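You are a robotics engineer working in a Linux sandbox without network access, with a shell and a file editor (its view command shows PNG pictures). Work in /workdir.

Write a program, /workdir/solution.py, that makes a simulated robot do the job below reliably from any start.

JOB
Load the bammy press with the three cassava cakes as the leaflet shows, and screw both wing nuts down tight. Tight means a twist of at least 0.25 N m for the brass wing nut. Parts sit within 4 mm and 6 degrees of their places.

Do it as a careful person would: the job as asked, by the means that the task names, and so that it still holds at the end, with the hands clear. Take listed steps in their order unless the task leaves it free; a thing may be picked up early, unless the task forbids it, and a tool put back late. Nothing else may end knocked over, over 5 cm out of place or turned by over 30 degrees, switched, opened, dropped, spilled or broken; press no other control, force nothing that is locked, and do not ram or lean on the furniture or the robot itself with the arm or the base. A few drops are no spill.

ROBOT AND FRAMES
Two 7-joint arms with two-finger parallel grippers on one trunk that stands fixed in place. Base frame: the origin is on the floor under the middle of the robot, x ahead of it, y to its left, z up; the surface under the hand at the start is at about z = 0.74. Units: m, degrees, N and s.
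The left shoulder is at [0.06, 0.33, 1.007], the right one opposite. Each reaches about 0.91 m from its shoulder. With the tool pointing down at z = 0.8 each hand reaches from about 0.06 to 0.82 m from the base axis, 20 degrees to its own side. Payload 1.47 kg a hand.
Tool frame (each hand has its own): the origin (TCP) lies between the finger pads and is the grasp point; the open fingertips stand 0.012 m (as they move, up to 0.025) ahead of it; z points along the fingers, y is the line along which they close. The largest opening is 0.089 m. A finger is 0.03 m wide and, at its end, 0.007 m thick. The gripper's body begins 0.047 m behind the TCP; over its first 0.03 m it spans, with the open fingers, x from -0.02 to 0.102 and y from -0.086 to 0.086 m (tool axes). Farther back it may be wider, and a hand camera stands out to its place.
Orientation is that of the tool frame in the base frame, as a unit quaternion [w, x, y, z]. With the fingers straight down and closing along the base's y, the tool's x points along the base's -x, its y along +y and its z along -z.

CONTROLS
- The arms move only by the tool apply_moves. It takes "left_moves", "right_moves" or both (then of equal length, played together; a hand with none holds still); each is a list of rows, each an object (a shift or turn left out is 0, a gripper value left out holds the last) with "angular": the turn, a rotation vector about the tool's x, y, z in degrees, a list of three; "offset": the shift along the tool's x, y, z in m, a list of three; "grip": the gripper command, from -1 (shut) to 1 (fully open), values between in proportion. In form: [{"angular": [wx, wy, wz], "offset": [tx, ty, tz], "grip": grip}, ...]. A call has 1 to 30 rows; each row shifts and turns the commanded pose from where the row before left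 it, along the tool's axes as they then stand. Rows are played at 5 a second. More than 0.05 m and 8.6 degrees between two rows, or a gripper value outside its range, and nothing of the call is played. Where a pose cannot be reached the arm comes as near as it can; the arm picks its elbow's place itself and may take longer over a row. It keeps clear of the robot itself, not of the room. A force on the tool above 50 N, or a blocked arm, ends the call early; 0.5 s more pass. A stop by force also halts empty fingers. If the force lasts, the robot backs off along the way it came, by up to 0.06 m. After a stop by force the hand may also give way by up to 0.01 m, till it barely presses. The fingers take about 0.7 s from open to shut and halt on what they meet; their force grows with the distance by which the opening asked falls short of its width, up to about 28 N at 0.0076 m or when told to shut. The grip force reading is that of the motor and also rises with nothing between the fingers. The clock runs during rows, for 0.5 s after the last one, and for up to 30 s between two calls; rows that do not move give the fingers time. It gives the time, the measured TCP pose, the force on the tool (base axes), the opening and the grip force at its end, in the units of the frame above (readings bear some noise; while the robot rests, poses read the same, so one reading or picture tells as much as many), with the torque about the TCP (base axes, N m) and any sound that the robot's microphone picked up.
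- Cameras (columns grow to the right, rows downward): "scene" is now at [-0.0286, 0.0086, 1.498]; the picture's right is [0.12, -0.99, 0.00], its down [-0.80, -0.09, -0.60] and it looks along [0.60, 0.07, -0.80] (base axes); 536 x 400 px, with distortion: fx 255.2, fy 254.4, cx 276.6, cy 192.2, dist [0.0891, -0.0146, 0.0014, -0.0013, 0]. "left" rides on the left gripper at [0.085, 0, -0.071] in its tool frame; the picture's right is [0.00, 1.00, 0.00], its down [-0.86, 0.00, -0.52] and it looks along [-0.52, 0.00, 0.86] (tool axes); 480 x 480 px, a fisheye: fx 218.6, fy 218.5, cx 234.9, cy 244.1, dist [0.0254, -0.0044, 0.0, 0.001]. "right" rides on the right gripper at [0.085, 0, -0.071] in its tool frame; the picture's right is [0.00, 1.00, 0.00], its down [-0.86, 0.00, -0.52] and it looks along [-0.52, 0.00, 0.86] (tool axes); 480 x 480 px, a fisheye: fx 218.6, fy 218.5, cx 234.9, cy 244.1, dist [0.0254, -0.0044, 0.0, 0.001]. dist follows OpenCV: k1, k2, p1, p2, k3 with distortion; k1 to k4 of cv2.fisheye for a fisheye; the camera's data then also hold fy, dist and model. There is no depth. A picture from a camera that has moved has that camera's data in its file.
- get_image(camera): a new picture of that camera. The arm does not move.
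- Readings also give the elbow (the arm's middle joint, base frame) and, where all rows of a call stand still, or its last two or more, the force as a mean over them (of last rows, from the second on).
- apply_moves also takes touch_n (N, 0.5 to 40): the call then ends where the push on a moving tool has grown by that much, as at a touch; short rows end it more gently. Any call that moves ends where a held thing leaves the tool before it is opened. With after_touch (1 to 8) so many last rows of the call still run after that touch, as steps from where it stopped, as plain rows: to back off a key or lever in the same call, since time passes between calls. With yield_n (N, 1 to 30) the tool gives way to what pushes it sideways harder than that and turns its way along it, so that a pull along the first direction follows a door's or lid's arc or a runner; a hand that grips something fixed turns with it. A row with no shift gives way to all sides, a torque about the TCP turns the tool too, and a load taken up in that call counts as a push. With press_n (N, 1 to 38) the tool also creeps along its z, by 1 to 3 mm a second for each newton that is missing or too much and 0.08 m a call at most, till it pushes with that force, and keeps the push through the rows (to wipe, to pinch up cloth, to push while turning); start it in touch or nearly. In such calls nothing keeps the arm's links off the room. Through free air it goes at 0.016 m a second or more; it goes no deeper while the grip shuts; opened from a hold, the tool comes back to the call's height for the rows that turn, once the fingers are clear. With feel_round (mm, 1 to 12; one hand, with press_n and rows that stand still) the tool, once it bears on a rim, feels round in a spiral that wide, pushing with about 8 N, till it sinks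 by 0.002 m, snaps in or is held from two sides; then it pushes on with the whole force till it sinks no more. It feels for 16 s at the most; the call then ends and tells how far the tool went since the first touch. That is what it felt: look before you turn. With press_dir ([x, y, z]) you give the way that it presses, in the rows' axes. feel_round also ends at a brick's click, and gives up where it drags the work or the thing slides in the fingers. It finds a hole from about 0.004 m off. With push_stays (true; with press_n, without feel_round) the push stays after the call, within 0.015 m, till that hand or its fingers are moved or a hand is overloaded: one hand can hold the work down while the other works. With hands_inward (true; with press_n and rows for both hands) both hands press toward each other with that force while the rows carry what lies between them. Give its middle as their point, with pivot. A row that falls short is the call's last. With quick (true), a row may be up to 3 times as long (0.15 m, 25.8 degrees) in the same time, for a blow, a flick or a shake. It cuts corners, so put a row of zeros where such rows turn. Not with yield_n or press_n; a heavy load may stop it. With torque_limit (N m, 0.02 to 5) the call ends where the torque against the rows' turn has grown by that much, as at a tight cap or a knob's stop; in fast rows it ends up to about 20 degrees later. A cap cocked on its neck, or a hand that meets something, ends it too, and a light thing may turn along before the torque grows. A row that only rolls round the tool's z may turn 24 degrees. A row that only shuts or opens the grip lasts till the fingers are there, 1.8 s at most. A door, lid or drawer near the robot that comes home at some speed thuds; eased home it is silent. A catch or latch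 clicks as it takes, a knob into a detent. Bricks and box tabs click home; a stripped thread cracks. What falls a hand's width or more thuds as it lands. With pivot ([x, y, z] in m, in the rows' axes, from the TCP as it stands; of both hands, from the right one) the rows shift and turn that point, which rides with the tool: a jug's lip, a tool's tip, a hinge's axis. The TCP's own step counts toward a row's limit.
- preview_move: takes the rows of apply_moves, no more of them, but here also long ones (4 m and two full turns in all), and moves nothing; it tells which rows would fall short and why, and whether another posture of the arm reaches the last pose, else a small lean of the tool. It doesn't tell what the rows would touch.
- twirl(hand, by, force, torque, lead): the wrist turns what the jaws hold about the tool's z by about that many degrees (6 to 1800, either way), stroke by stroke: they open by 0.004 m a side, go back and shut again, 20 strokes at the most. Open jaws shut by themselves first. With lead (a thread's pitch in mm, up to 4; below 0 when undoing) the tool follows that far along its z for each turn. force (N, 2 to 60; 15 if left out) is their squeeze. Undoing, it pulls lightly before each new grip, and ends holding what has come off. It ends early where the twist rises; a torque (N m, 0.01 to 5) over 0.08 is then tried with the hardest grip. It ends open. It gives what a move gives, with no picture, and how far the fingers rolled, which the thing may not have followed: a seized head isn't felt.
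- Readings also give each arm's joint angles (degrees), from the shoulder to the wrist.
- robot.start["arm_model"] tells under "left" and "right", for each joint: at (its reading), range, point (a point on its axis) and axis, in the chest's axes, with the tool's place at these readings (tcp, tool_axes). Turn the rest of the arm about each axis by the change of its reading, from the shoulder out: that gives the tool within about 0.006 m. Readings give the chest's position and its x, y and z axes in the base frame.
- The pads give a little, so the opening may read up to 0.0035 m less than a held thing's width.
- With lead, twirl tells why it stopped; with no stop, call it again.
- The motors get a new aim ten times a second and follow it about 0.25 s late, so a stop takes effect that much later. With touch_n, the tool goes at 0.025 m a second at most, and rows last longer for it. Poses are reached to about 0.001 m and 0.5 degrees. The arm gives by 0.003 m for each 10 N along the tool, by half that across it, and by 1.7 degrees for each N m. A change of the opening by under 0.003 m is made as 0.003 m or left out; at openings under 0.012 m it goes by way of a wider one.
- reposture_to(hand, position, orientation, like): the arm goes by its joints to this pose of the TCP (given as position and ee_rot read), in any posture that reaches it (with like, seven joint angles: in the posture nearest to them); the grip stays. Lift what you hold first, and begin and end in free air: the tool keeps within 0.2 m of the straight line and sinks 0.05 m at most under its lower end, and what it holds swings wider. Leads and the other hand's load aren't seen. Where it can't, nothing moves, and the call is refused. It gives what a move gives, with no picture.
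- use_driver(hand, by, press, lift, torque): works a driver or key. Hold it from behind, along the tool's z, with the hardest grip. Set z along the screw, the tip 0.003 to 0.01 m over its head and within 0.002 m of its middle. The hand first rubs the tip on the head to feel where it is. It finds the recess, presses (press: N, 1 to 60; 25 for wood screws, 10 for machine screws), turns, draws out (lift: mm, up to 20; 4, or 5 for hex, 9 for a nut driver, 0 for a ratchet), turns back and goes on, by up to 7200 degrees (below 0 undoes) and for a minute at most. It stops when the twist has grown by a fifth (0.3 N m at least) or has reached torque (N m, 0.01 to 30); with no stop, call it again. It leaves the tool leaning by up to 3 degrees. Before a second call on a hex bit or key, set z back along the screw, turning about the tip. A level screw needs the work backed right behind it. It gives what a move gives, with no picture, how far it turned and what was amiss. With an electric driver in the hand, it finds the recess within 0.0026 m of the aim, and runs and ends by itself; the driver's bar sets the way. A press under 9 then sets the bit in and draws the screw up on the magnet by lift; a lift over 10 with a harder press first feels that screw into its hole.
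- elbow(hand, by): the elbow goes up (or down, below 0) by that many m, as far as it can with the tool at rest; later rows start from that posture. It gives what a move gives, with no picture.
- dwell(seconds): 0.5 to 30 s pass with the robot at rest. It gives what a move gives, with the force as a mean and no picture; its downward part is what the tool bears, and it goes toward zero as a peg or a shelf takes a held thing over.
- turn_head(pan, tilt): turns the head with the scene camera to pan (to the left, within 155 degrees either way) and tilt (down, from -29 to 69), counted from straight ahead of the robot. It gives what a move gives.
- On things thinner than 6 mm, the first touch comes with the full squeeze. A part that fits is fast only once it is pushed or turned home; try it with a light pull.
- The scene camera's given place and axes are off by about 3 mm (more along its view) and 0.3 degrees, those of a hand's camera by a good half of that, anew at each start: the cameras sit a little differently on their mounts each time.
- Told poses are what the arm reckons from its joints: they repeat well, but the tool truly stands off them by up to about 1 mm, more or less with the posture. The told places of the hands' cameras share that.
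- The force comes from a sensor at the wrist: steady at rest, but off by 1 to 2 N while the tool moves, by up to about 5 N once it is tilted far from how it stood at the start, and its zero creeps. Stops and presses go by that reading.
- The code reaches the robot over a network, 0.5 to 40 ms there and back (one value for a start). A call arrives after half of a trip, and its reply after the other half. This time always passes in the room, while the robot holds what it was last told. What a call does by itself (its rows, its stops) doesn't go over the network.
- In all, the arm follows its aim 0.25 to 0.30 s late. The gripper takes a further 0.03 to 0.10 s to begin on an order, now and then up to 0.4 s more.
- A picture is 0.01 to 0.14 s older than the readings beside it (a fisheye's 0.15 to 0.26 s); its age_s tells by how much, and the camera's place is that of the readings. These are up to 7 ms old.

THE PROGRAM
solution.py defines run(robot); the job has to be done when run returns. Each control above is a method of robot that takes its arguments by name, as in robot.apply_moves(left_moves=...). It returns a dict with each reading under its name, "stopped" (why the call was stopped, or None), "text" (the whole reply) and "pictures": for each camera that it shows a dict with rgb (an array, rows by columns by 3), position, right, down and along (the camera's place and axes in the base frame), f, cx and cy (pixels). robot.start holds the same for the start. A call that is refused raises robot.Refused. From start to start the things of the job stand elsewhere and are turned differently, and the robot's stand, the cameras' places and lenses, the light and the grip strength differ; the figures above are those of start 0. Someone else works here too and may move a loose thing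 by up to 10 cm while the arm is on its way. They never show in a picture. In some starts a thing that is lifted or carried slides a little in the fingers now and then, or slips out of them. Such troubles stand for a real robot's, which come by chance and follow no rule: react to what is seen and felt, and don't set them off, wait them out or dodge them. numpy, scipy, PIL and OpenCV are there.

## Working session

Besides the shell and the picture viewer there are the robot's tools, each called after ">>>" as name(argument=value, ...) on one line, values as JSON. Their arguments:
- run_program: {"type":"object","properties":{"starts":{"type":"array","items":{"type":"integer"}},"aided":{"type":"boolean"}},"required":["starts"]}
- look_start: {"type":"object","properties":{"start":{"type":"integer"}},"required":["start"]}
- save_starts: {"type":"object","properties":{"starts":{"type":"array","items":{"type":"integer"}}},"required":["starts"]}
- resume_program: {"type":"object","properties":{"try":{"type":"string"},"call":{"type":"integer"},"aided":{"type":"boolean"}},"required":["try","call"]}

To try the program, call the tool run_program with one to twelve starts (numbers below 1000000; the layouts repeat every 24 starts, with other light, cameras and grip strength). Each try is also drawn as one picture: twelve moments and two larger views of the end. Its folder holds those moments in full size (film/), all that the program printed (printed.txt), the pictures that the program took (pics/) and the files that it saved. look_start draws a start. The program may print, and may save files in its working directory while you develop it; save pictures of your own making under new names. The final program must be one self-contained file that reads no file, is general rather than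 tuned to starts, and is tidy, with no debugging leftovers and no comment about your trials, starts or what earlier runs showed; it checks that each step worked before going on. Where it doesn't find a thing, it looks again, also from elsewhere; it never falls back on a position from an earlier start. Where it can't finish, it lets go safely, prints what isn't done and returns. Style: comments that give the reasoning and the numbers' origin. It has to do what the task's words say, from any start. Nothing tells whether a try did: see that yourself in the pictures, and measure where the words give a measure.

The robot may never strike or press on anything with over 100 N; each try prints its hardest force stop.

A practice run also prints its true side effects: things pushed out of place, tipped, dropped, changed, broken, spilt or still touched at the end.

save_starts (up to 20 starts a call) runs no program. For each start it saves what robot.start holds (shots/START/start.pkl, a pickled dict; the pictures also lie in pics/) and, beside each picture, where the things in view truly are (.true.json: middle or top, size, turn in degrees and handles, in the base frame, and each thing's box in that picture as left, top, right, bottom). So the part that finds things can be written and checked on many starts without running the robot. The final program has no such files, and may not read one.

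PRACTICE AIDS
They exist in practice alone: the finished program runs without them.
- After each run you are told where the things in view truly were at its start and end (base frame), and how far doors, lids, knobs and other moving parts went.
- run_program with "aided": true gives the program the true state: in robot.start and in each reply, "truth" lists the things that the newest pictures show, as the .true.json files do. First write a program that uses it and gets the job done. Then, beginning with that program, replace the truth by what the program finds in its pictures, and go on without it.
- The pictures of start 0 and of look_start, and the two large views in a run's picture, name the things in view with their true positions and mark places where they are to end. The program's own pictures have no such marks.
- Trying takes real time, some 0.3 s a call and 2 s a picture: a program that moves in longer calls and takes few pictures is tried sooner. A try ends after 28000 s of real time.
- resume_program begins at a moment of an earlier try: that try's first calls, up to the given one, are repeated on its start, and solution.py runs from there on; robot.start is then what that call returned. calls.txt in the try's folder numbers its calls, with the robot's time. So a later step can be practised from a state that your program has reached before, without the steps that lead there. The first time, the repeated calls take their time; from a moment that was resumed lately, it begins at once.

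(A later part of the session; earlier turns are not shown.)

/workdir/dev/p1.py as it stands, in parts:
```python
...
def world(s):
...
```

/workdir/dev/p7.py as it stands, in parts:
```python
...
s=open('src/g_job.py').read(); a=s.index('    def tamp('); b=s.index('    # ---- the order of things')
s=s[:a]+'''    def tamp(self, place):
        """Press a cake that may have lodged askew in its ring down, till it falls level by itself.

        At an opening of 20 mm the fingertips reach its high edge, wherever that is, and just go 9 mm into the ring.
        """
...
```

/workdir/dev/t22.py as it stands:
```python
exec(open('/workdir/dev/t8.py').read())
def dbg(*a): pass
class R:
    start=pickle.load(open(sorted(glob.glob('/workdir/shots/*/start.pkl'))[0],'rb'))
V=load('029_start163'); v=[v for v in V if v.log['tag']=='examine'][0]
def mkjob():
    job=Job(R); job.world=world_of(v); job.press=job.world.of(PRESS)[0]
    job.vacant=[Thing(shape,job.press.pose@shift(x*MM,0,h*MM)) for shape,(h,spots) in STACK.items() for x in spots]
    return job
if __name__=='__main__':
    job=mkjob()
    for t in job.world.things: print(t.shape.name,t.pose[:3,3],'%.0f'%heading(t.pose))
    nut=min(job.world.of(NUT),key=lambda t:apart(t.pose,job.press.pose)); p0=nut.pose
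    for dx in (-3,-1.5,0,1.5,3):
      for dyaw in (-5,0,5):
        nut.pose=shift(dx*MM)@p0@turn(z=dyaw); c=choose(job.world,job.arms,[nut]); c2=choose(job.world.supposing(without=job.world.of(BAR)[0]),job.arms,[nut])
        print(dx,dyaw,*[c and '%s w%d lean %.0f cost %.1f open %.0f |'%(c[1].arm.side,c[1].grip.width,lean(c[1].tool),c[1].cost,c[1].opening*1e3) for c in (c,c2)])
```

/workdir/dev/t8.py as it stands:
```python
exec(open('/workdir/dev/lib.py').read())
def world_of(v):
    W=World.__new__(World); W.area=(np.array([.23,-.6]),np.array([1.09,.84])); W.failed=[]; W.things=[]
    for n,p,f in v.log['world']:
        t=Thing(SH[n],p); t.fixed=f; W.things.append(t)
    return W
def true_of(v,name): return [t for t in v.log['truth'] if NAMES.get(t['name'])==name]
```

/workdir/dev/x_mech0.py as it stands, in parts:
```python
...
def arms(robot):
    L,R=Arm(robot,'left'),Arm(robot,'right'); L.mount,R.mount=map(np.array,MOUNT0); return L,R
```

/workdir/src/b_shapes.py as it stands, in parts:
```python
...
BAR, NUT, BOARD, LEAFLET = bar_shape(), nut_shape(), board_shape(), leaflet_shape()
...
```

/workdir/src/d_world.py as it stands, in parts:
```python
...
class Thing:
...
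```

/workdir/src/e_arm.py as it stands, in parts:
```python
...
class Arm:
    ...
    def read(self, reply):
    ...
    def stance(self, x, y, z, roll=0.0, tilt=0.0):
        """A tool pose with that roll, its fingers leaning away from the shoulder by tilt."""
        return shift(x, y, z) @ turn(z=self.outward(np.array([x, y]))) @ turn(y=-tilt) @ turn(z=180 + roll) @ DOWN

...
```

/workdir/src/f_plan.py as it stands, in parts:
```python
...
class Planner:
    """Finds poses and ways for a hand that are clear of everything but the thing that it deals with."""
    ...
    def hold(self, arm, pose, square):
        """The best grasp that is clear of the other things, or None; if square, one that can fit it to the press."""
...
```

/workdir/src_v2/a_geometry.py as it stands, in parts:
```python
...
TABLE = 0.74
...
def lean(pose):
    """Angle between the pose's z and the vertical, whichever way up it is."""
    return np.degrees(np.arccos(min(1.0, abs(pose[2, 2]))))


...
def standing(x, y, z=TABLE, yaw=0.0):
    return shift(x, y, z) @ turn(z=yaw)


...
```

View /workdir/v/a.png

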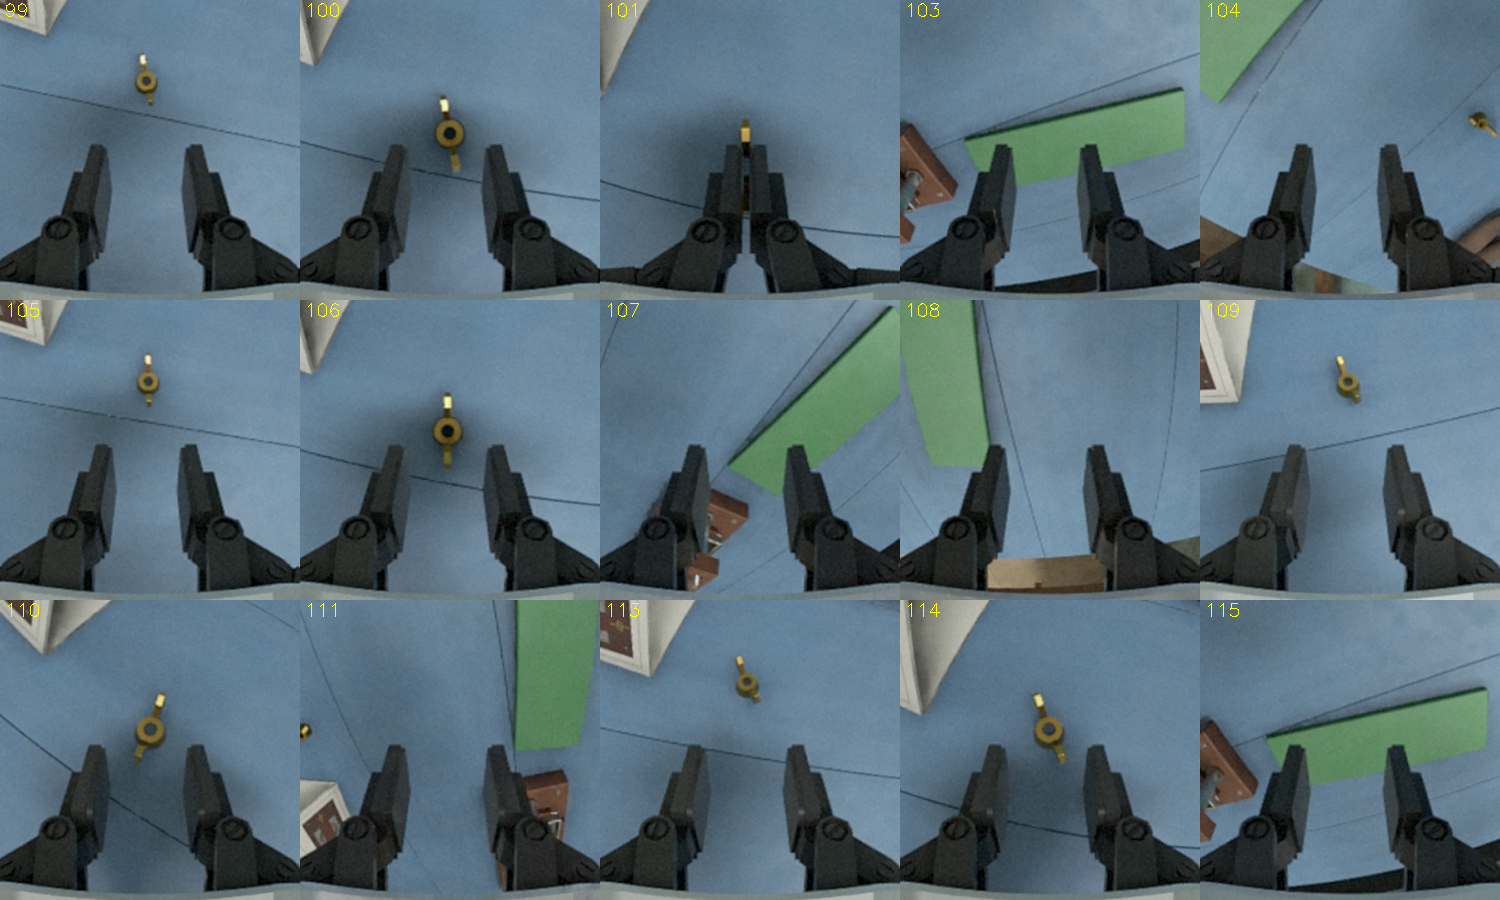

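```bash
cd /workdir; python - <<'E'
import glob,collections
C=collections.Counter()
for f in sorted(glob.glob('runs/0[2-9]*/debug.txt')):
    L=open(f).read().split('\n')
    for i,l in enumerate(L):
        if l.strip().startswith('pulled') and 'pressed' in L[i-1]:
            w=lambda s: float(s.split(' w ')[1].split()[0])
            C[('stop' if 'stopped' in l else 'free', round(w(l)-w(L[i-1]),1))]+=1
print(sorted(C.items()))
# pitched nut grasps in the dev logs
for f in sorted(glob.glob('runs/0[2-9]*/debug.txt')):
    L=open(f).read().split('\n')
    for i,l in enumerate(L):
        if l.startswith('== nut') and 'square' not in l:
            nxt=[k.strip()[:48] for k in L[i+1:i+22] if k.strip().startswith(('shut','!!','set down'))][:2]
            print(f[5:-10],l[7:52],nxt)
E
cat > dev/t25.py <<'E'
__name__='x'; exec(open('/workdir/dev/t22.py').read())
job=mkjob(); job.world.things=[job.press]; arm=job.arms[0]; arm.pose=arm.stance(.6,-.3,.97)
for d in (.70,.74,.78,.80,.82,.84,.86,.88,.90):
    row=[]
    for th in range(0,91,10):
        nut=Thing(NUT,standing(.06+d,-.33,TABLE,th)); P=Planner(job.world,nut); h=P.hold(arm,nut.pose,True) or P.hold(arm,nut.pose,False)
        row.append('w%-2d %2.0f'%(h.grip.width,lean(h.tool)) if h else '  --  ')
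    print('%.2f'%d,' | '.join(row))
E
python dev/t25.py
```

```text
[(('free', 0.0), 32), (('stop', -15.2), 1), (('stop', -14.8), 2), (('stop', -1.9), 1), (('stop', -1.7), 1), (('stop', -1.6), 2), (('stop', -1.2), 2), (('stop', -1.0), 1), (('stop', -0.8), 2), (('stop', -0.7), 3), (('stop', -0.6), 1), (('stop', -0.5), 3), (('stop', -0.4), 1), (('stop', -0.2), 1), (('stop', 0.0), 68)]
020_start72 [ 0.8  -0.08  0.74] right  lean 24 cost 2.3 4 ['shut #699 t 901 w 16.8 sq 27.7 F -0.4 0.4 -0.1 T', 'set down #704 t 911 w 16.8 sq 28.1 F 0.7 0.8 -0.']
020_start75 [0.77 0.25 0.74] left  lean 12 cost 2.0 666.2 ['shut #503 t 682 w 18.5 sq 27.6 F 0.4 -0.7 0.5 T ', 'set down #508 t 690 w 18.5 sq 28.3 F -0.1 -0.8 -']
020_start77 [0.73 0.04 0.74] left  lean 12 cost 2.1 718.7 ['shut #527 t 735 w 18.7 sq 27.7 F -0.1 0.2 -0.1 T', 'set down #532 t 745 w 18.7 sq 28.2 F -0.2 -0.1 0']
020_start81 [0.59 0.3  0.74] left  lean 0 cost 1.8 700.0 ['shut #533 t 718 w 45.5 sq 28.1 F -0.3 0.3 -0.5 T', 'set down #538 t 730 w 45.5 sq 27.9 F -0.1 0.2 0.']
020_start83 [0.74 0.53 0.74] left  lean 12 cost 1.4 572.6 ['shut #424 t 588 w 17.7 sq 23.4 F 1.3 0.8 0.4 T -', 'set down #429 t 599 w 17.7 sq 23.3 F 1.1 -0.3 -0']
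020_start83 [0.62 0.35 0.74] left  lean 12 cost 1.0 600.9 ['shut #443 t 616 w 19.0 sq 23.5 F 1.3 -0.1 -0.6 T']
020_start84 [ 0.83 -0.38  0.74] right  lean 24 cost 2.1 9 ['shut #843 t 1188 w 18.0 sq 28.0 F 0.2 0.8 1.4 T ', 'set down #849 t 1202 w 18.0 sq 28.2 F 0.0 0.5 1.']
020_start85 [0.83 0.18 0.74] left  lean 24 cost 3.4 590.8 ['shut #448 t 608 w 45.6 sq 19.6 F 1.1 0.9 2.3 T -', 'set down #453 t 618 w 45.6 sq 20.1 F 0.0 0.3 -0.']
020_start86 [0.77 0.07 0.74] left  lean 24 cost 2.2 674.7 ['shut #496 t 690 w 16.8 sq 21.9 F 1.2 0.1 1.8 T -', 'set down #501 t 699 w 16.8 sq 21.7 F 0.0 -0.1 -0']
021_start72 [ 0.8  -0.08  0.74] right  lean 24 cost 2.2 4 ['shut #487 t 690 w 17.7 sq 28.2 F -0.3 -0.4 -0.2 ', 'set down #492 t 700 w 17.7 sq 28.3 F 0.6 0.7 -0.']
021_start84 [ 0.83 -0.38  0.74] right  lean 24 cost 2.1 5 ['shut #592 t 814 w 18.0 sq 28.0 F 0.5 0.4 1.7 T -', 'set down #598 t 828 w 18.0 sq 28.3 F -0.2 0.4 1.']
021_start87 [ 0.88 -0.21  0.74] right  lean 48 cost 5.5 5 ['shut #538 t 780 w 46.1 sq 27.9 F 0.0 -0.1 -0.1 T', 'set down #544 t 793 w 46.1 sq 27.8 F 0.3 -0.1 -0']
021_start89 [0.64 0.33 0.74] left  lean 24 cost 2.2 575.7 ['shut #429 t 592 w 18.4 sq 28.3 F 0.3 0.3 0.7 T -', 'set down #434 t 599 w 18.4 sq 28.5 F 0.9 0.4 0.7']
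021_start92 [ 0.67 -0.06  0.74] right  lean 0 cost 2.6 60 ['shut #540 t 761 w 45.4 sq 27.7 F 0.2 0.2 0.2 T -', 'set down #545 t 771 w 45.4 sq 27.7 F 0.1 -0.1 0.']
021_start94 [ 0.79 -0.03  0.74] right  lean 36 cost 3.3 5 ['shut #545 t 767 w 18.0 sq 27.9 F 0.7 0.3 0.5 T -', 'set down #550 t 775 w 18.0 sq 27.7 F 0.6 0.1 0.2']
021_start95 [0.82 0.1  0.74] left  lean 36 cost 3.2 784.9 ['shut #565 t 800 w 18.1 sq 28.2 F 0.1 -0.6 0.3 T ', 'set down #570 t 809 w 18.1 sq 28.6 F 0.1 -1.1 0.']
025_start107 [0.74 0.53 0.74] left  lean 12 cost 1.0 454.5 ['shut #422 t 599 w 19.2 sq 27.9 F 0.1 -0.7 -0.9 T', 'set down #427 t 608 w 19.2 sq 27.4 F 0.0 -0.1 -0']
027_start101 [0.73 0.04 0.74] left  lean 12 cost 1.9 1071. ['shut #259 t 1086 w 18.5 sq 28.1 F 0.0 0.5 0.6 T ', 'set down #264 t 1096 w 18.5 sq 28.3 F 0.0 0.6 0.']
028_start122 [0.78 0.27 0.74] left  lean 12 cost 1.3 1113. ['shut #772 t 1131 w 18.5 sq 27.0 F 0.8 1.0 0.5 T ', 'set down #777 t 1141 w 18.5 sq 26.3 F 0.6 0.7 1.']
028_start122 [ 0.77 -0.32  0.74] right  lean 12 cost 1.1 1 ['shut #824 t 1206 w 18.5 sq 27.5 F -0.1 -0.1 0.1 ', 'set down #830 t 1219 w 18.5 sq 27.2 F 0.1 0.0 0.']
028_start122 [0.65 0.22 0.74] left  lean 48 cost 7.4 1404. ['shut #961 t 1423 w 45.6 sq 26.7 F 1.1 1.7 0.8 T ', 'set down #966 t 1435 w 45.6 sq 26.6 F 1.3 1.6 1.']
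028_start123 [0.77 0.25 0.74] left  lean 24 cost 2.2 995.3 ['shut #705 t 1012 w 18.4 sq 21.7 F -0.1 0.1 1.2 T', 'set down #710 t 1021 w 18.4 sq 22.1 F -0.1 0.7 1']
028_start124 [0.55 0.38 0.77] left  lean 23 cost 6.4 1221. ['shut #906 t 1251 w 45.5 sq 27.4 F -0.5 0.8 0.6 T', 'set down #911 t 1261 w 45.5 sq 28.2 F 0.0 1.1 0.']
028_start124 [0.51 0.05 0.75] left  lean 9 cost 18.6 1604. ['!! TROUBLE the nut lies otherwise than was thoug', '!! TROUBLE no nut can be taken']
028_start124 [0.51 0.05 0.75] left  lean 10 cost 18.6 1670 ['!! TROUBLE the nut lies otherwise than was thoug']
028_start131 [0.74 0.53 0.74] left  lean 12 cost 1.0 595.1 ['shut #567 t 815 w 19.2 sq 27.9 F 0.0 0.5 0.0 T -', 'set down #573 t 830 w 19.2 sq 27.8 F 0.0 0.2 0.3']
028_start131 [0.6  0.33 0.74] left  lean 12 cost 2.2 873.2 ['shut #619 t 889 w 45.6 sq 28.0 F -0.3 0.4 0.0 T ', 'set down #624 t 897 w 45.6 sq 28.5 F -0.2 0.2 -0']
028_start131 [ 0.64 -0.08  0.75] right  lean 9 cost 14.6 1 ['!! TROUBLE the nut lies otherwise than was thoug', '!! TROUBLE no nut can be taken']
028_start131 [ 0.67 -0.08  0.75] right  lean 8 cost 15.7 1 ['!! TROUBLE the fingers did not get round the nut']
028_start131 [ 0.68 -0.07  0.75] right  lean 9 cost 14.2 1 ['!! TROUBLE the nut lies otherwise than was thoug', '!! TROUBLE no nut can be taken']
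029_start146 [0.78 0.28 0.74] left  lean 12 cost 1.1 866.9 ['shut #653 t 916 w 18.0 sq 27.8 F 0.0 1.0 0.3 T -', 'set down #658 t 926 w 18.0 sq 27.8 F -0.1 1.2 0.']
029_start146 [ 0.77 -0.32  0.74] right  lean 12 cost 1.1 9 ['shut #818 t 1154 w 18.4 sq 28.2 F 0.5 -0.5 -0.1 ', 'set down #823 t 1162 w 18.4 sq 28.1 F -0.1 -0.4 ']
029_start147 [0.77 0.25 0.74] left  lean 12 cost 2.1 609.8 ['shut #444 t 626 w 18.7 sq 27.9 F -0.7 -0.3 0.9 T', 'set down #449 t 635 w 18.7 sq 27.9 F -0.9 -0.3 0']
029_start148 [0.33 0.33 0.74] left  lean 12 cost 1.2 953.5 ['shut #668 t 969 w 18.5 sq 27.3 F 0.0 0.5 0.5 T -', 'set down #673 t 979 w 18.5 sq 28.0 F -0.7 0.2 0.']
029_start149 [0.73 0.04 0.74] left  lean 12 cost 1.9 812.8 ['shut #592 t 830 w 17.5 sq 28.1 F -0.2 -0.8 -0.4 ', 'set down #598 t 848 w 17.5 sq 28.1 F -0.8 -1.3 0']
029_start154 [ 0.87 -0.15  0.74] right  lean 36 cost 3.8 6 ['shut #725 t 1049 w 18.0 sq 27.9 F 0.4 0.2 -0.5 T', 'set down #730 t 1057 w 18.0 sq 28.3 F 0.3 0.5 -0']
029_start155 [0.74 0.54 0.74] left  lean 12 cost 1.1 660.6 ['shut #473 t 676 w 18.7 sq 27.4 F 0.3 0.3 0.3 T -', '!! TROUBLE the left arm did not get where it was']
029_start162 [ 0.75 -0.15  0.74] right  lean 12 cost 1.4 1 ['shut #705 t 1021 w 18.4 sq 27.8 F 0.6 -0.7 0.5 T', 'set down #710 t 1034 w 18.4 sq 28.4 F 0.7 -0.4 0']
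037_start211 [0.68 0.08 0.75] left  lean 0 cost 2.7 964.4 ['!! TROUBLE the nut lies otherwise than was thoug', 'shut #124 t 1066 w 45.6 sq 20.4 F -0.9 0.2 3.2 T']
037_start211 [0.67 0.08 0.75] left  lean 0 cost 1.1 1009.7 ['shut #124 t 1066 w 45.6 sq 20.4 F -0.9 0.2 3.2 T', '!! TROUBLE there is no free spot for the nut']
038_start211 [0.68 0.07 0.75] left  lean 0 cost 2.6 889.6 ['shut #82 t 973 w 46.1 sq 20.5 F 0.6 0.2 0.1 T -0', 'set down #87 t 983 w 46.1 sq 21.6 F 1.3 0.1 0.1 ']
040_start238 [ 0.79 -0.03  0.74] right  lean 36 cost 3.3 6 ['shut #570 t 824 w 18.0 sq 27.4 F -0.1 1.2 0.4 T ', '!! TROUBLE the right arm did not get where it wa']
040_start240 [0.63 0.33 0.74] left  lean 12 cost 1.1 599.3 ['shut #436 t 615 w 18.0 sq 27.1 F 0.3 0.7 0.9 T 0', 'set down #441 t 622 w 18.0 sq 28.2 F 0.0 0.3 0.0']
040_start240 [ 0.8  -0.08  0.74] right  lean 24 cost 2.3 5 ['shut #574 t 818 w 18.4 sq 27.8 F 0.5 -0.5 0.2 T ', 'set down #579 t 829 w 18.4 sq 27.3 F 0.2 -0.6 0.']
040_start242 [0.78 0.28 0.74] left  lean 12 cost 1.3 654.7 ['shut #456 t 672 w 17.5 sq 25.1 F -0.2 -0.1 3.8 T', 'set down #462 t 687 w 17.5 sq 25.6 F 0.8 -0.3 0.']
040_start242 [ 0.77 -0.32  0.74] right  lean 12 cost 1.1 5 ['shut #571 t 850 w 18.5 sq 25.1 F 0.2 0.3 0.5 T -', 'set down #576 t 858 w 18.5 sq 25.5 F 0.5 0.1 1.0']
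0.70 w20  0 | w20  0 | w20  0 | w20  0 | w20  0 | w20  0 | w20  0 | w20  0 | w20  0 | w20  0
0.74 w20 12 | w20 12 | w20 12 | w20 12 | w20 12 | w20 12 | w20 12 | w20 24 | w45 12 | w45 12
0.78 w20 24 | w20 24 | w20 24 | w20 24 | w20 24 | w20 24 | w20 36 | w45 24 | w45 24 | w45 24
0.80 w20 36 | w20 36 | w20 36 | w20 36 | w20 36 | w20 36 | w20 36 | w45 24 | w45 24 | w45 24
0.82 w20 36 | w20 36 | w20 36 | w20 36 | w20 36 | w20 36 | w45 36 | w45 36 | w45 36 | w45 36
0.84 w20 36 | w20 36 | w20 36 | w20 36 | w20 48 | w20 48 | w45 48 | w45 36 | w45 36 | w45 36
0.86 w20 48 | w20 48 | w20 48 | w20 48 | w20 48 |   --   | w45 48 | w45 48 | w45 48 | w45 48
0.88   --   |   --   |   --   |   --   |   --   |   --   |   --   |   --   |   --   |   --  
0.90   --   |   --   |   --   |   --   |   --   |   --   |   --   |   --   |   --   |   --  
```

```bash
cd /workdir && ls && ls src dev && wc -l src/*.py solution.py && cmp solution.py dev/clean_v4.py && echo same
```

```text
__pycache__
dev
mk.sh
pics
runs
shots
solution.py
src
src_old
src_v1
src_v2
start0
t_layout.py
v
dev:
bad_bar.pkl
bad_cake.pkl
bad_nut.pkl
bad_pan.pkl
bad_plunger.pkl
bad_ring.pkl
base0.py
c1.py
c2.py
c3.py
cal0.py
cam0.py
cases.pkl
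clean_v1.py
clean_v2.py
clean_v3.py
clean_v4.py
col.py
corr0.npy
corr0r.npy
crop.py
ed.py
final.py
header.txt
hook.py
lay.py
layouts.pkl
leaf.py
lib.py
lies.py
m0.pkl
m007.pkl
m1.py
m2.py
m3.py
m4.py
m5.py
mc.py
mc1.py
mc2.py
mc3.py
mc3_bar.pkl
mkresume.py
p1.py
p2.py
p3.py
p4.py
p5.py
p6.py
p7.py
p8.py
p9.py
pics.py
resume.py
rs.sh
s1.py
s2.py
s3.py
s4.py
s5.py
s6.py
s7.py
s8.py
seq.py
show.py
stress.py
stress2.py
sum.py
t1.py
t10.py
t11.py
t12.py
t13.py
t14.py
t15.py
t16.py
t17.py
t18.py
t19.py
t2.py
t20.py
t21.py
t22.py
t23.py
t24.py
t25.py
t3.py
t4.py
t5.py
t6.py
t7.py
t8.py
t9.py
worlds.pkl
worlds.py
x_cake.py
x_chat.py
x_chat2.py
x_dent.py
x_hold.py
x_mech0.py
x_mech1.py
x_mech2.py
x_mech3.py
x_mech4.py
x_nut.py
x_side.py
x_stuck.py
x_survey.py

src:
a_geometry.py
b_shapes.py
c_view.py
d_world.py
e_arm.py
f_plan.py
g_job.py
   181 src/a_geometry.py
   133 src/b_shapes.py
   202 src/c_view.py
   260 src/d_world.py
   148 src/e_arm.py
   294 src/f_plan.py
   571 src/g_job.py
  1773 solution.py
  3562 total
same
```

```bash
cd /workdir && sed -n 1,520p solution.py
```

```text
"""Load the bammy press as its leaflet shows, and screw both wing nuts down tight.

The leaflet's order is: drip pan, three rings, a cake into each ring, a plunger on each cake,
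the bar over both studs, and a wing nut on each stud.

The hand cameras do all the seeing. Each thing is found by its colour and then measured by laying
the edges of a small solid model on the pictures. One arm works at a time: it looks at a part again
just before it takes it, sees how the part sits in the fingers, lowers it by feel and looks whether
it is in its place. A part that one arm cannot take straight to its place is first set down where
either arm can. Whenever a check fails, the part is looked for afresh and the step is done again.
"""

import collections
import copy
import dataclasses
import functools
import itertools

import cv2
import numpy as np
from scipy.spatial import ConvexHull
from scipy.spatial.transform import Rotation

MM = 0.001
TABLE = 0.74
UP = np.array([0.0, 0.0, 1.0])


# ---------------------------------------------------------------- frames
# A pose is a 4 x 4 matrix; angles are in degrees unless named otherwise.

def frame(position=(0, 0, 0), axes=np.eye(3)):
    pose = np.eye(4)
    pose[:3, :3], pose[:3, 3] = axes, position
    return pose


def shift(x=0.0, y=0.0, z=0.0):
    return frame((x, y, z))


def turn(x=0.0, y=0.0, z=0.0):
    return frame(axes=Rotation.from_rotvec([x, y, z], degrees=True).as_matrix())


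def inverse(pose):
    return frame(-pose[:3, 3] @ pose[:3, :3], pose[:3, :3].T)


def carry(pose, points):
    return np.asarray(points) @ pose[:3, :3].T + pose[:3, 3]


def unit(vectors):
    return vectors / np.maximum(np.linalg.norm(vectors, axis=-1, keepdims=True), 1e-12)


def wrap(angle, period=360.0):
    return (angle + period / 2) % period - period / 2


def bearing(vector):
    return np.degrees(np.arctan2(vector[1], vector[0]))


def heading(pose):
    return bearing(pose[:2, 0])


def lean(pose):
    """Angle between the pose's z and the vertical, whichever way up it is."""
    return np.degrees(np.arccos(min(1.0, abs(pose[2, 2]))))


def turn_between(a, b):
    """Rotation vector, in a's axes, that turns pose a into pose b."""
    return Rotation.from_matrix(a[:3, :3].T @ b[:3, :3]).as_rotvec(degrees=True)


def apart(a, b):
    """Distance of two poses as seen from above."""
    return np.linalg.norm(a[:2, 3] - b[:2, 3])


def standing(x, y, z=TABLE, yaw=0.0):
    return shift(x, y, z) @ turn(z=yaw)


def nudged(pose, step, axes=np.eye(3)):
    """The pose shifted by step[:3] and turned about its origin by step[3:], along the given axes."""
    spin = Rotation.from_rotvec(axes @ step[3:], degrees=True).as_matrix()
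    return frame(pose[:3, 3] + axes @ step[:3], spin @ pose[:3, :3])


# ---------------------------------------------------------------- solids

class Solid:
    """A convex body from its corners in mm: face planes, and points along its edges."""

    def __init__(self, corners, spacing=3 * MM):
        self.corners, self.spacing = np.asarray(corners, float) * MM, spacing
        hull = ConvexHull(self.corners)
        self.triangles = self.corners[hull.simplices]
        self.planes = np.unique(hull.equations.round(6), axis=0)
        self.middle = (self.corners.min(0) + self.corners.max(0)) / 2
        self.radius = np.linalg.norm(self.corners - self.middle, axis=1).max()
        rows = []
        for face, neighbours in enumerate(hull.neighbors):
            for k, other in enumerate(neighbours):
                first, second = hull.equations[[face, other], :3]
                if face < other and first @ second < 0.9999:
                    a, b = np.delete(self.triangles[face], k, 0)
                    count = max(1, round(np.linalg.norm(b - a) / spacing))
                    rows += [(a + (b - a) * (i + 0.5) / count, unit(b - a), first, second)
                             for i in range(count)]
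        self.points, self.tangents, self.face_a, self.face_b = np.array(rows).transpose(1, 0, 2)

    def skin(self):
        """Points all over the surface, corners included."""
        points = [self.corners]
        for a, b, c in self.triangles:
            count = int(max(np.linalg.norm([b - a, c - b, a - c], axis=1)) / self.spacing) + 1
            i, j = np.tril_indices(count + 1)
            points.append(a + np.outer(i / count, b - a) + np.outer(j / count, c - b))
        points = np.vstack(points)
        return points[np.unique((points / self.spacing).round(), axis=0, return_index=True)[1]]

    def contour(self, eye):
        """Points, tangents and outward directions of the outline as seen from eye."""
        sight = eye - self.points
        on = ((sight * self.face_a).sum(1) > 0) != ((sight * self.face_b).sum(1) > 0)
        return self.points[on], self.tangents[on], unit(self.face_a[on] + self.face_b[on])

    def entry(self, eye, rays):
        """How far each unit ray from eye runs before it enters the body (inf if it misses)."""
        result = np.full(len(rays), np.inf)
        to_middle = self.middle - eye
        near = to_middle @ to_middle - (rays @ to_middle) ** 2 < self.radius ** 2
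        slope = rays[near] @ self.planes[:, :3].T
        cut = -(self.planes[:, :3] @ eye + self.planes[:, 3]) / np.where(abs(slope) < 1e-9, 1e-9, slope)
        enter = np.where(slope <= -1e-9, cut, 0).max(1)
        leave = np.where(slope > -1e-9, cut, np.inf).min(1)
        result[near] = np.where((enter > 0) & (enter < leave), enter, np.inf)
        return result

    def top(self, pose, spots, margin):
        """Height of the body over each (x, y) spot, once it is widened by margin (0 beside it)."""
        normals = self.planes[:, :3] @ pose[:3, :3].T
        offsets = self.planes[:, 3] - normals @ pose[:3, 3] - margin * np.linalg.norm(normals[:, :2], axis=1)
        upper = normals[:, 2] > -1e-6
        cut = -(spots @ normals[:, :2].T + offsets) / np.where(upper, np.maximum(normals[:, 2], 1e-6), normals[:, 2])
        high = cut[..., upper].min(-1)
        return np.where(high > cut[..., ~upper].max(-1), high, 0)


def block(x, y, z, spacing=3 * MM):
    return Solid(list(itertools.product(x, y, z)), spacing)


def lathe(profile, at=(0, 0), sides=40, spacing=3 * MM):
    """A body of revolution from (radius, height) pairs."""
    angles = np.arange(sides) * 2 * np.pi / sides
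    return Solid([(at[0] + r * np.cos(a), at[1] + r * np.sin(a), z) for r, z in profile for a in angles], spacing)


class Marks:
    """Lines on a part's surface, in mm and anticlockwise, with the colour mix in which they stand out.

    A width of 0 is a step, brighter on the inner side; else a bright line that wide.
    """

    def __init__(self, lines, mix, width=0.0):
        points, tangents = np.array(lines, float).transpose(1, 0, 2)
        self.points, self.tangents = points * MM, unit(tangents)
        self.outward = unit(np.cross(self.tangents, UP))
        self.mix, self.width = np.array(mix, float), width * MM


def circles(middles, radius, count):
    spokes = [np.array([np.cos(a), np.sin(a), 0]) for a in np.arange(count) * 2 * np.pi / count]
    return [(middle + radius * spoke, np.cross(UP, spoke)) for middle in middles for spoke in spokes]


def polyline(corners, spacing):
    lines = []
    for a, b in zip(np.array(corners), np.array(corners[1:])):
        count = int(np.linalg.norm(b - a) / spacing)
        lines += [(a + (b - a) * i / count, b - a) for i in range(1, count)]
    return lines


def rectangle(x, y, z, spacing=4):
    return polyline([(x, -y, z), (x, y, z), (-x, y, z), (-x, -y, z), (x, -y, z)], spacing)


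# ---------------------------------------------------------------- the things
# Sizes in mm, measured from the parts. Each thing's origin is the middle of its underside, x along its length.

NOT_BLUE = (1.0, 0.0, -0.62)    # this mix of red, green and blue is nearly nil on the table, in light or shade
SIDES = (-1, 1)


class Shape:
    """What a kind of thing looks like.

    colour names its class of pixels and level the height (mm) at which most of that shows from above.
    Its lines are the marks, and the outline of the outlined solids in the colour mix given;
    they may be off by slop pixels.
    """

    def __init__(self, name, solids, colour=None, level=0, marks=(), outlined=(), mix=NOT_BLUE, slop=1.0):
        self.name, self.solids, self.colour, self.level = name, solids, colour, level * MM
        self.marks, self.outlined, self.mix, self.slop = marks, outlined, np.array(mix, float), slop
        self.corners = np.vstack([solid.corners for solid in solids])
        self.half_length, self.half_width, self.height = self.corners.max(0)
        self.round, self.long = self.half_length < 1.2 * self.half_width, self.half_length > 0.1
        # Some things show other lines when they are held, after that, in the press, or fallen over.
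        self.held = self.dented = self.seated = self.fallen = self

    def skin(self):
        return np.vstack([solid.skin() for solid in self.solids])


def press_shape():
    plank = block((-170.7, 170.7), (-55, 55), (0, 30))
    fences = [block((-100, 100), (43 * side, 52 * side), (30, 39)) for side in SIDES]
    fences += [block((122 * side, 131 * side), (-30, 30), (30, 39)) for side in SIDES]
    posts = [lathe([(radius, 30), (radius, top)], (148 * side, 0), 16)
             for side in SIDES for radius, top in ((8.5, 102), (4, 137))]
    nails = circles([(158 * i, 40 * j, 31.5) for i in SIDES for j in SIDES], 3.6, 16)
    return Shape("press", [plank, *fences, *posts], "brown", 30,
                 [Marks(rectangle(170.7, 55, 30, 6), NOT_BLUE), Marks(nails, (-0.2, 0.4, 0.6))])


def pan_shape():
    walls = [block((-120, 120), (39.5 * side, 41 * side), (0, 18)) for side in SIDES]
    walls += [block((118.5 * side, 120 * side), (-41, 41), (0, 18)) for side in SIDES]
    return Shape("pan", [block((-120, 120), (-41, 41), (0, 4), 8 * MM), *walls], "grey", 12,
                 [Marks(rectangle(120.3, 41, 18), (0.5, 0.7, -0.6))])


def ring_shape():
    angles = np.linspace(0, 2 * np.pi, 21)
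    staves = [Solid([(r * np.cos(a), r * np.sin(a), z) for r in (27.3, 29.5) for a in pair for z in (0, 38)], 10 * MM)
              for pair in zip(angles, angles[1:])]
    ring = Shape("ring", staves, "steel", 38, [Marks(circles([(0, 0, 38)], 27.9, 72), (0.8, 0.2, -0.2), 2.5)])
    ring.fallen = Shape("ring", staves, outlined=[lathe([(29.5, 0), (29.5, 38)])])
    return ring


def cake_shape():
    body = lathe([(22.1, 0), (24.8, 3.7), (24.8, 20), (23, 22)])
    cake = Shape("cake", [body], "white", 22, outlined=[body], mix=(1, 0, -0.45))
    squeezed, dented = (Solid(body.corners / MM * scale) for scale in ((1.02, 0.84, 1), (1, 0.95, 1)))
    cake.held = Shape("cake", [squeezed], outlined=[squeezed], mix=cake.mix, slop=1.5)
    cake.dented = Shape("cake", [dented], outlined=[dented], mix=cake.mix)
    cake.seated = Shape("cake", [body], marks=[Marks(circles([(0, 0, 22)], 21.9, 48), (0.5, 0.5, 0))])
    return cake


def plunger_shape():
    solids = [lathe([(23, 0), (25.5, 2.8), (25.5, 16.5), (24, 18)]),
              lathe([(11.7, 18), (11.7, 44.6), (10.7, 45.6)], sides=24)]
    return Shape("plunger", solids, "tan", 17, outlined=solids, mix=(0.5, 0.5, -0.9))


def bar_shape():
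    holes = circles([(148 * side, 0, 22) for side in SIDES], 5.1, 20)
    bar = Shape("bar", [block((-168, 168), (-17, 17), (0, 22), 8 * MM)], "brown", 22,
                [Marks(rectangle(168, 16.8, 22, 5), NOT_BLUE), Marks(holes, (-1, 0, 0))])
    bar.fallen = Shape("bar", bar.solids, outlined=bar.solids)
    return bar


def nut_shape():
    hub, wing = lathe([(11, 0), (8, 12.4)], sides=24), ((8.5, 3), (22.4, 17.4), (18, 23.4), (14.4, 22.3), (6, 12.4))
    wings = [Solid([(x * side, y, z) for x, z in wing for y in (-2, 2)], 2 * MM) for side in SIDES]
    top = [Marks(circles([(0, 0, 12.4)], 3.8, 20), (-0.7, -0.5, 0.2)),
           Marks(circles([(0, 0, 12.4)], 8, 32), (0.5, 0.5, -0.6))]
    nut = Shape("nut", [hub, *wings], "brass", 12, top, wings, (0.3, 0.6, -0.7))
    nut.fallen = Shape("nut", nut.solids, outlined=nut.solids, mix=nut.mix)
    return nut


def board_shape():
    return Shape("board", [block((-130, 130), (-42.5, 42.5), (0, 12))], "green", 12,
                 [Marks(rectangle(130, 42.5, 12, 8), (-0.4, 1.3, -0.8))], slop=2)


def leaflet_shape():
    """It stands like a tent; the foot and the sides of each leaf are its lines."""
    leaf = (-210, 0, 265), (-210, -96, 0), (210, -96, 0), (210, 0, 265)
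    leaves = [polyline([(x * side, y * side, z) for x, y, z in leaf], 10) for side in SIDES]
    tent = Solid([(210 * side, y, z) for side in SIDES for y, z in ((-96, 0), (96, 0), (0, 265))], 50 * MM)
    return Shape("leaflet", [tent], "paper", 0, [Marks(leaves[0] + leaves[1], (1, 0, -0.3))], slop=2)


PRESS, PAN, RING, CAKE, PLUNGER = press_shape(), pan_shape(), ring_shape(), cake_shape(), plunger_shape()
BAR, NUT, BOARD, LEAFLET = bar_shape(), nut_shape(), board_shape(), leaflet_shape()
COUNT = {PRESS: 1, BAR: 1, PAN: 1, BOARD: 1, LEAFLET: 1, PLUNGER: 3, CAKE: 3, RING: 3, NUT: 2}


def fingertip(opening):
    """How far the fingertips stand ahead of the TCP: they swing on 55 mm links, 12 mm ahead when open."""
    sine = 0.645 - (0.0887 - opening) / 2 / 0.055
    return 0.012 + 0.055 * (np.sqrt(1 - sine ** 2) - 0.764)


GRIPPER_BODY = [block((-24, 32), (-52, 52), (-80, -46), 10 * MM), block((-55, 40), (-52, 52), (-200, -75), 14 * MM),
                block((72, 108), (-15, 15), (-97, -59), 8 * MM)]    # the last is the camera


@functools.lru_cache(None)
def hand_shape(opening):
    """The gripper in the tool frame, at an opening in whole mm."""
    half, tip = opening / 2, fingertip(opening * MM) / MM
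    knuckle_y, knuckle_z = (np.interp(opening, [0, 27, 62, 89], track)
                            for track in ([50, 64, 78, 86], [-35, -41, -51, -64]))
    link = ((half, tip - 36), (half + 13, tip - 37), (knuckle_y, knuckle_z), (knuckle_y, knuckle_z - 6),
            (half / 2 + 8, -50))
    fingers = [solid for side in SIDES for solid in (
        block((-15, 15), (side * half, side * (half + 7)), (tip - 9, tip)),
        block((-15.5, 15.5), (side * half, side * (half + 12)), (tip - 38, tip - 9), 5 * MM),
        Solid([(x, side * y, z) for x in (-15, 15) for y, z in link], 8 * MM))]
    return Shape("hand", GRIPPER_BODY + fingers)


# ---------------------------------------------------------------- pictures

TABLE_COLOUR = np.array([88.0, 110.0, 134.0])    # the blue of the table under even light


def sample(image, pixels):
    """The image's values at pixels of any shape (..., 2), interpolated."""
    flat = pixels.reshape(-1, pixels.shape[-2] if pixels.ndim > 2 else 1, 2).astype(np.float32)
    values = cv2.remap(image, flat, None, cv2.INTER_LINEAR)
    return values.reshape(pixels.shape[:-1] + image.shape[2:])


class View:
    """A picture of a hand's fisheye camera, with the place that it was taken from."""

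    def __init__(self, picture, tool, opening, mount, bias):
        left, _, right = np.linalg.svd(np.array([picture["right"], picture["down"], picture["along"]]).T)
        self.told = bias @ frame(picture["position"], left @ right)
        self.focal = np.array([picture["f"], picture["fy"]])
        self.centre = np.array([picture["cx"], picture["cy"]])
        self.dist = np.r_[picture["dist"][::-1], 1.0]
        self.tool, self.opening = tool, opening
        self.remount(mount)
        # Each camera has its own cast and exposure: scale the channels till the table has its usual blue.
        image = cv2.GaussianBlur(picture["rgb"].astype(np.float32), (0, 0), 0.6)
        some = image[:300:3, ::3].reshape(-1, 3)
        blue = some[(some[:, 2] > 1.25 * some[:, 0]) & (some[:, 2] > 1.08 * some[:, 1]) & (some[:, 2] > 50)]
        gain = TABLE_COLOUR / np.median(blue, 0) if len(blue) > 300 else np.ones(3)
        self.image = image * gain.astype(np.float32)
        rows, columns = np.indices(image.shape[:2])
        self.lit = np.hypot(rows - self.centre[1], columns - self.centre[0]) < 238    # the fisheye's circle
        self.lit[:2] = self.lit[-2:] = self.lit[:, :2] = self.lit[:, -2:] = False

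    def clear(self):
        """The pixels that show the room and not the hand, with a few to spare."""
        grid = np.indices(self.lit.shape)[::-1, ::4, ::4].transpose(1, 2, 0)
        seen = self.shows(self.eye + self.rays(grid.reshape(-1, 2))).reshape(grid.shape[:2])
        return cv2.resize(cv2.erode(seen.astype(np.float32), np.ones((3, 3))), self.lit.shape[::-1])

    @functools.lru_cache(32)
    def pixels_of(self, colour):
        """1 where the picture has that colour. Ratios to the table's colour hold in light and shade."""
        red, light, blue = np.log((self.image + 4) / (TABLE_COLOUR + 4)).transpose(2, 0, 1)
        warm, green = red - blue, light - (red + blue) / 2
        grey = (warm > 0.35) & (warm < 0.8) & (abs(green) < 0.08)
        return {"blue": (abs(warm) < 0.2) & (light > -0.6),
                "paper": (warm > 0.35) & (green < 0.05),
                "grey": grey,
                "white": grey & (light > 0.1),
                "steel": np.clip(warm / 0.25 - 0.6, 0, 1) * (warm < 0.7),
                "brown": (warm > 0.75) & (green < -0.03),
                "tan": (warm > 0.8) & (green > 0) & (green < 0.11 * warm),
                "brass": (warm > 0.65) & (green > 0.12 * warm),
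                "green": (warm < 0.6) & (green > 0.15)}[colour].astype(np.float32)

    def remount(self, mount):
        """Correct the told place by the mount's error: a shift and a turn along the camera's axes."""
        self.pose = nudged(self.told, mount, self.told[:3, :3])
        self.eye = self.pose[:3, 3]

    def move(self, correction):
        """Correct the arm's reckoning of where the picture was taken."""
        self.told, self.pose, self.tool = correction @ self.told, correction @ self.pose, correction @ self.tool
        self.eye = self.pose[:3, 3]

    def project(self, points):
        local = (np.asarray(points) - self.eye) @ self.pose[:3, :3]
        off = np.hypot(local[..., 0], local[..., 1])
        angle = np.arctan2(off, local[..., 2])
        scale = angle * np.polyval(self.dist, angle ** 2) / np.maximum(off, 1e-12)
        return local[..., :2] * scale[..., None] * self.focal + self.centre

    def rays(self, pixels):
        flat = (np.asarray(pixels, float) - self.centre) / self.focal
        angle = bent = np.linalg.norm(flat, axis=-1)
        for _ in range(5):
            angle = bent / np.polyval(self.dist, angle ** 2)
        local = np.concatenate([unit(flat) * np.sin(angle)[..., None], np.cos(angle)[..., None]], -1)
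        return local @ self.pose[:3, :3].T

    def on_level(self, pixels, z):
        rays = self.rays(pixels)
        return self.eye + rays * ((z - self.eye[2]) / np.minimum(rays[..., 2:], -1e-3))

    def depth(self, things, points):
        """Distance from the eye, on the way through each point, to the first of the (shape, pose) things."""
        result = np.full(len(points), np.inf)
        rays = unit(points - self.eye)
        for shape, pose in things:
            eye, local = carry(inverse(pose), self.eye), rays @ pose[:3, :3]
            for solid in shape.solids:
                result = np.minimum(result, solid.entry(eye, local))
        return result

    def shows(self, points, things=()):
        """Which points lie in the picture and are hidden neither by the hand nor by the things."""
        columns, rows = np.clip(self.project(points), 0, np.array(self.lit.shape[::-1]) - 1).round().astype(int).T
        cover = self.depth([(hand_shape(round(self.opening / MM)), self.tool), *things], points)
        return self.lit[rows, columns] & (cover > np.linalg.norm(points - self.eye, axis=1) - 1 * MM)


# ---------------------------------------------------------------- fitting a shape to pictures

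def traces(view, shape, pose, others):
    """The visible lines of a shape, in groups: points, tangents, outward directions, mix, width."""
    eye = carry(inverse(pose), view.eye)
    groups = [(m.points, m.tangents, m.outward, m.mix, m.width) for m in shape.marks if eye[2] > m.points[:, 2].min()]
    if shape.outlined:
        points, tangents, outward = map(np.vstack, zip(*[solid.contour(eye) for solid in shape.outlined]))
        # Only the outer outline counts: where the part lies over itself there is little to see.
        aside = unit(np.cross(tangents, points - eye))
        aside *= np.sign((aside * outward).sum(1))[:, None]
        free = np.isinf(view.depth([(shape, pose)], carry(pose, points + 0.6 * MM * aside)))
        groups.append((points[free], tangents[free], aside[free], shape.mix, 0.0))
    for points, tangents, outward, mix, width in groups:
        seen = view.shows(carry(pose, points), [(shape, pose), *others])
        if seen.any():
            yield points[seen], tangents[seen], outward[seen], mix, width


def seek(view, pose, trace, reach):
    """Look across each point of a trace for its line: pixel found, the normal there, and the contrast."""
    points, tangents, outward, mix, width = trace
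    pixels = view.project(carry(pose, points))
    along = unit(view.project(carry(pose, points + 0.1 * MM * tangents)) - pixels)
    out = view.project(carry(pose, points + 0.1 * MM * outward)) - pixels
    normal = along[:, ::-1] * [1, -1]
    per_metre = (normal * out).sum(1) / (0.1 * MM)
    normal *= np.sign(per_metre)[:, None]
    steps = np.arange(-reach, reach + 0.1, 0.5)
    grey = view.image @ mix.astype(np.float32)

    def profile(offset):
        line = pixels[:, None] + (steps + np.reshape(offset, (-1, 1)))[..., None] * normal[:, None]
        return sum(sample(grey, line + k * along[:, None]) for k in (-1, 0, 1)) / 3

    if width:
        flank = width * abs(per_metre) / 2 + 1.3
        inner = np.maximum(flank - 2.3, 0)
        rise, fall = profile(-inner) - profile(-flank), profile(inner) - profile(flank)
        response = (rise + fall) / 2 - 0.2 * abs(rise - fall)
    else:
        response = profile(-1.0) - profile(1.0)
    before, peak, after = response[:, :-2], response[:, 1:-1], response[:, 2:]
    peaks = np.where((peak >= before) & (peak >= after), np.maximum(peak, 0), 0)
    best = np.arange(len(peaks)), (peaks * (1 - 0.4 * (steps[1:-1] / reach) ** 2)).argmax(1)    # the nearer the better
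    bend = np.maximum(2 * peak[best] - before[best] - after[best], 1e-6)
    offset = steps[1:-1][best[1]] + np.clip(0.25 * (after[best] - before[best]) / bend, -0.25, 0.25)
    return pixels + offset[:, None] * normal, normal, peaks[best]


class Fit:
    """The pose that lays a shape's lines on those of the pictures.

    spread says how far off the guess may be (m and degrees, along axes); reaches are the search
    widths in pixels, round by round. With mount given, the camera's mount is fitted as well.
    score is the share of the visible lines that were found where the fitted pose puts them;
    slop widens what counts as there, for things very near the camera.
    """

    MOUNT_SPREAD = np.array([3 * MM, 3 * MM, 5 * MM, 0.3, 0.3, 0.3])    # from the robot's description

    def __init__(self, views, shape, guess, spread, reaches=(6, 4, 2.5, 2), others=(),
                 axes=np.eye(3), mount=None, slop=1):
        spread = np.r_[spread, self.MOUNT_SPREAD] if mount is not None else np.array(spread, float)
        state = np.zeros(len(spread)) if mount is None else np.r_[np.zeros(6), mount] / spread
        self.pose, self.mount, self.score, self.count = guess, mount, 0.0, 0

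        def settle(state):
            self.pose = nudged(guess, (state * spread)[:6], axes)
            if mount is not None:
                self.mount = (state * spread)[6:]
                for view in views:
                    view.remount(self.mount)

        def misses(state):
            settle(state)
            return np.concatenate([((view.project(carry(self.pose, points)) - pixels) * normal).sum(1)
                                   for view, points, pixels, normal, _ in found])

        for reach in reaches:
            settle(state)
            found = [(view, trace[0], *seek(view, self.pose, trace, reach))
                     for view in views for trace in traces(view, shape, self.pose, others)]
            self.count = sum(len(entry[1]) for entry in found)
            if self.count < 8:
                self.score = 0.0
                return
            contrast = np.concatenate([entry[4] for entry in found])
            trust = contrast ** 2 / (contrast ** 2 + 8.0 ** 2)
            miss = misses(state)
```

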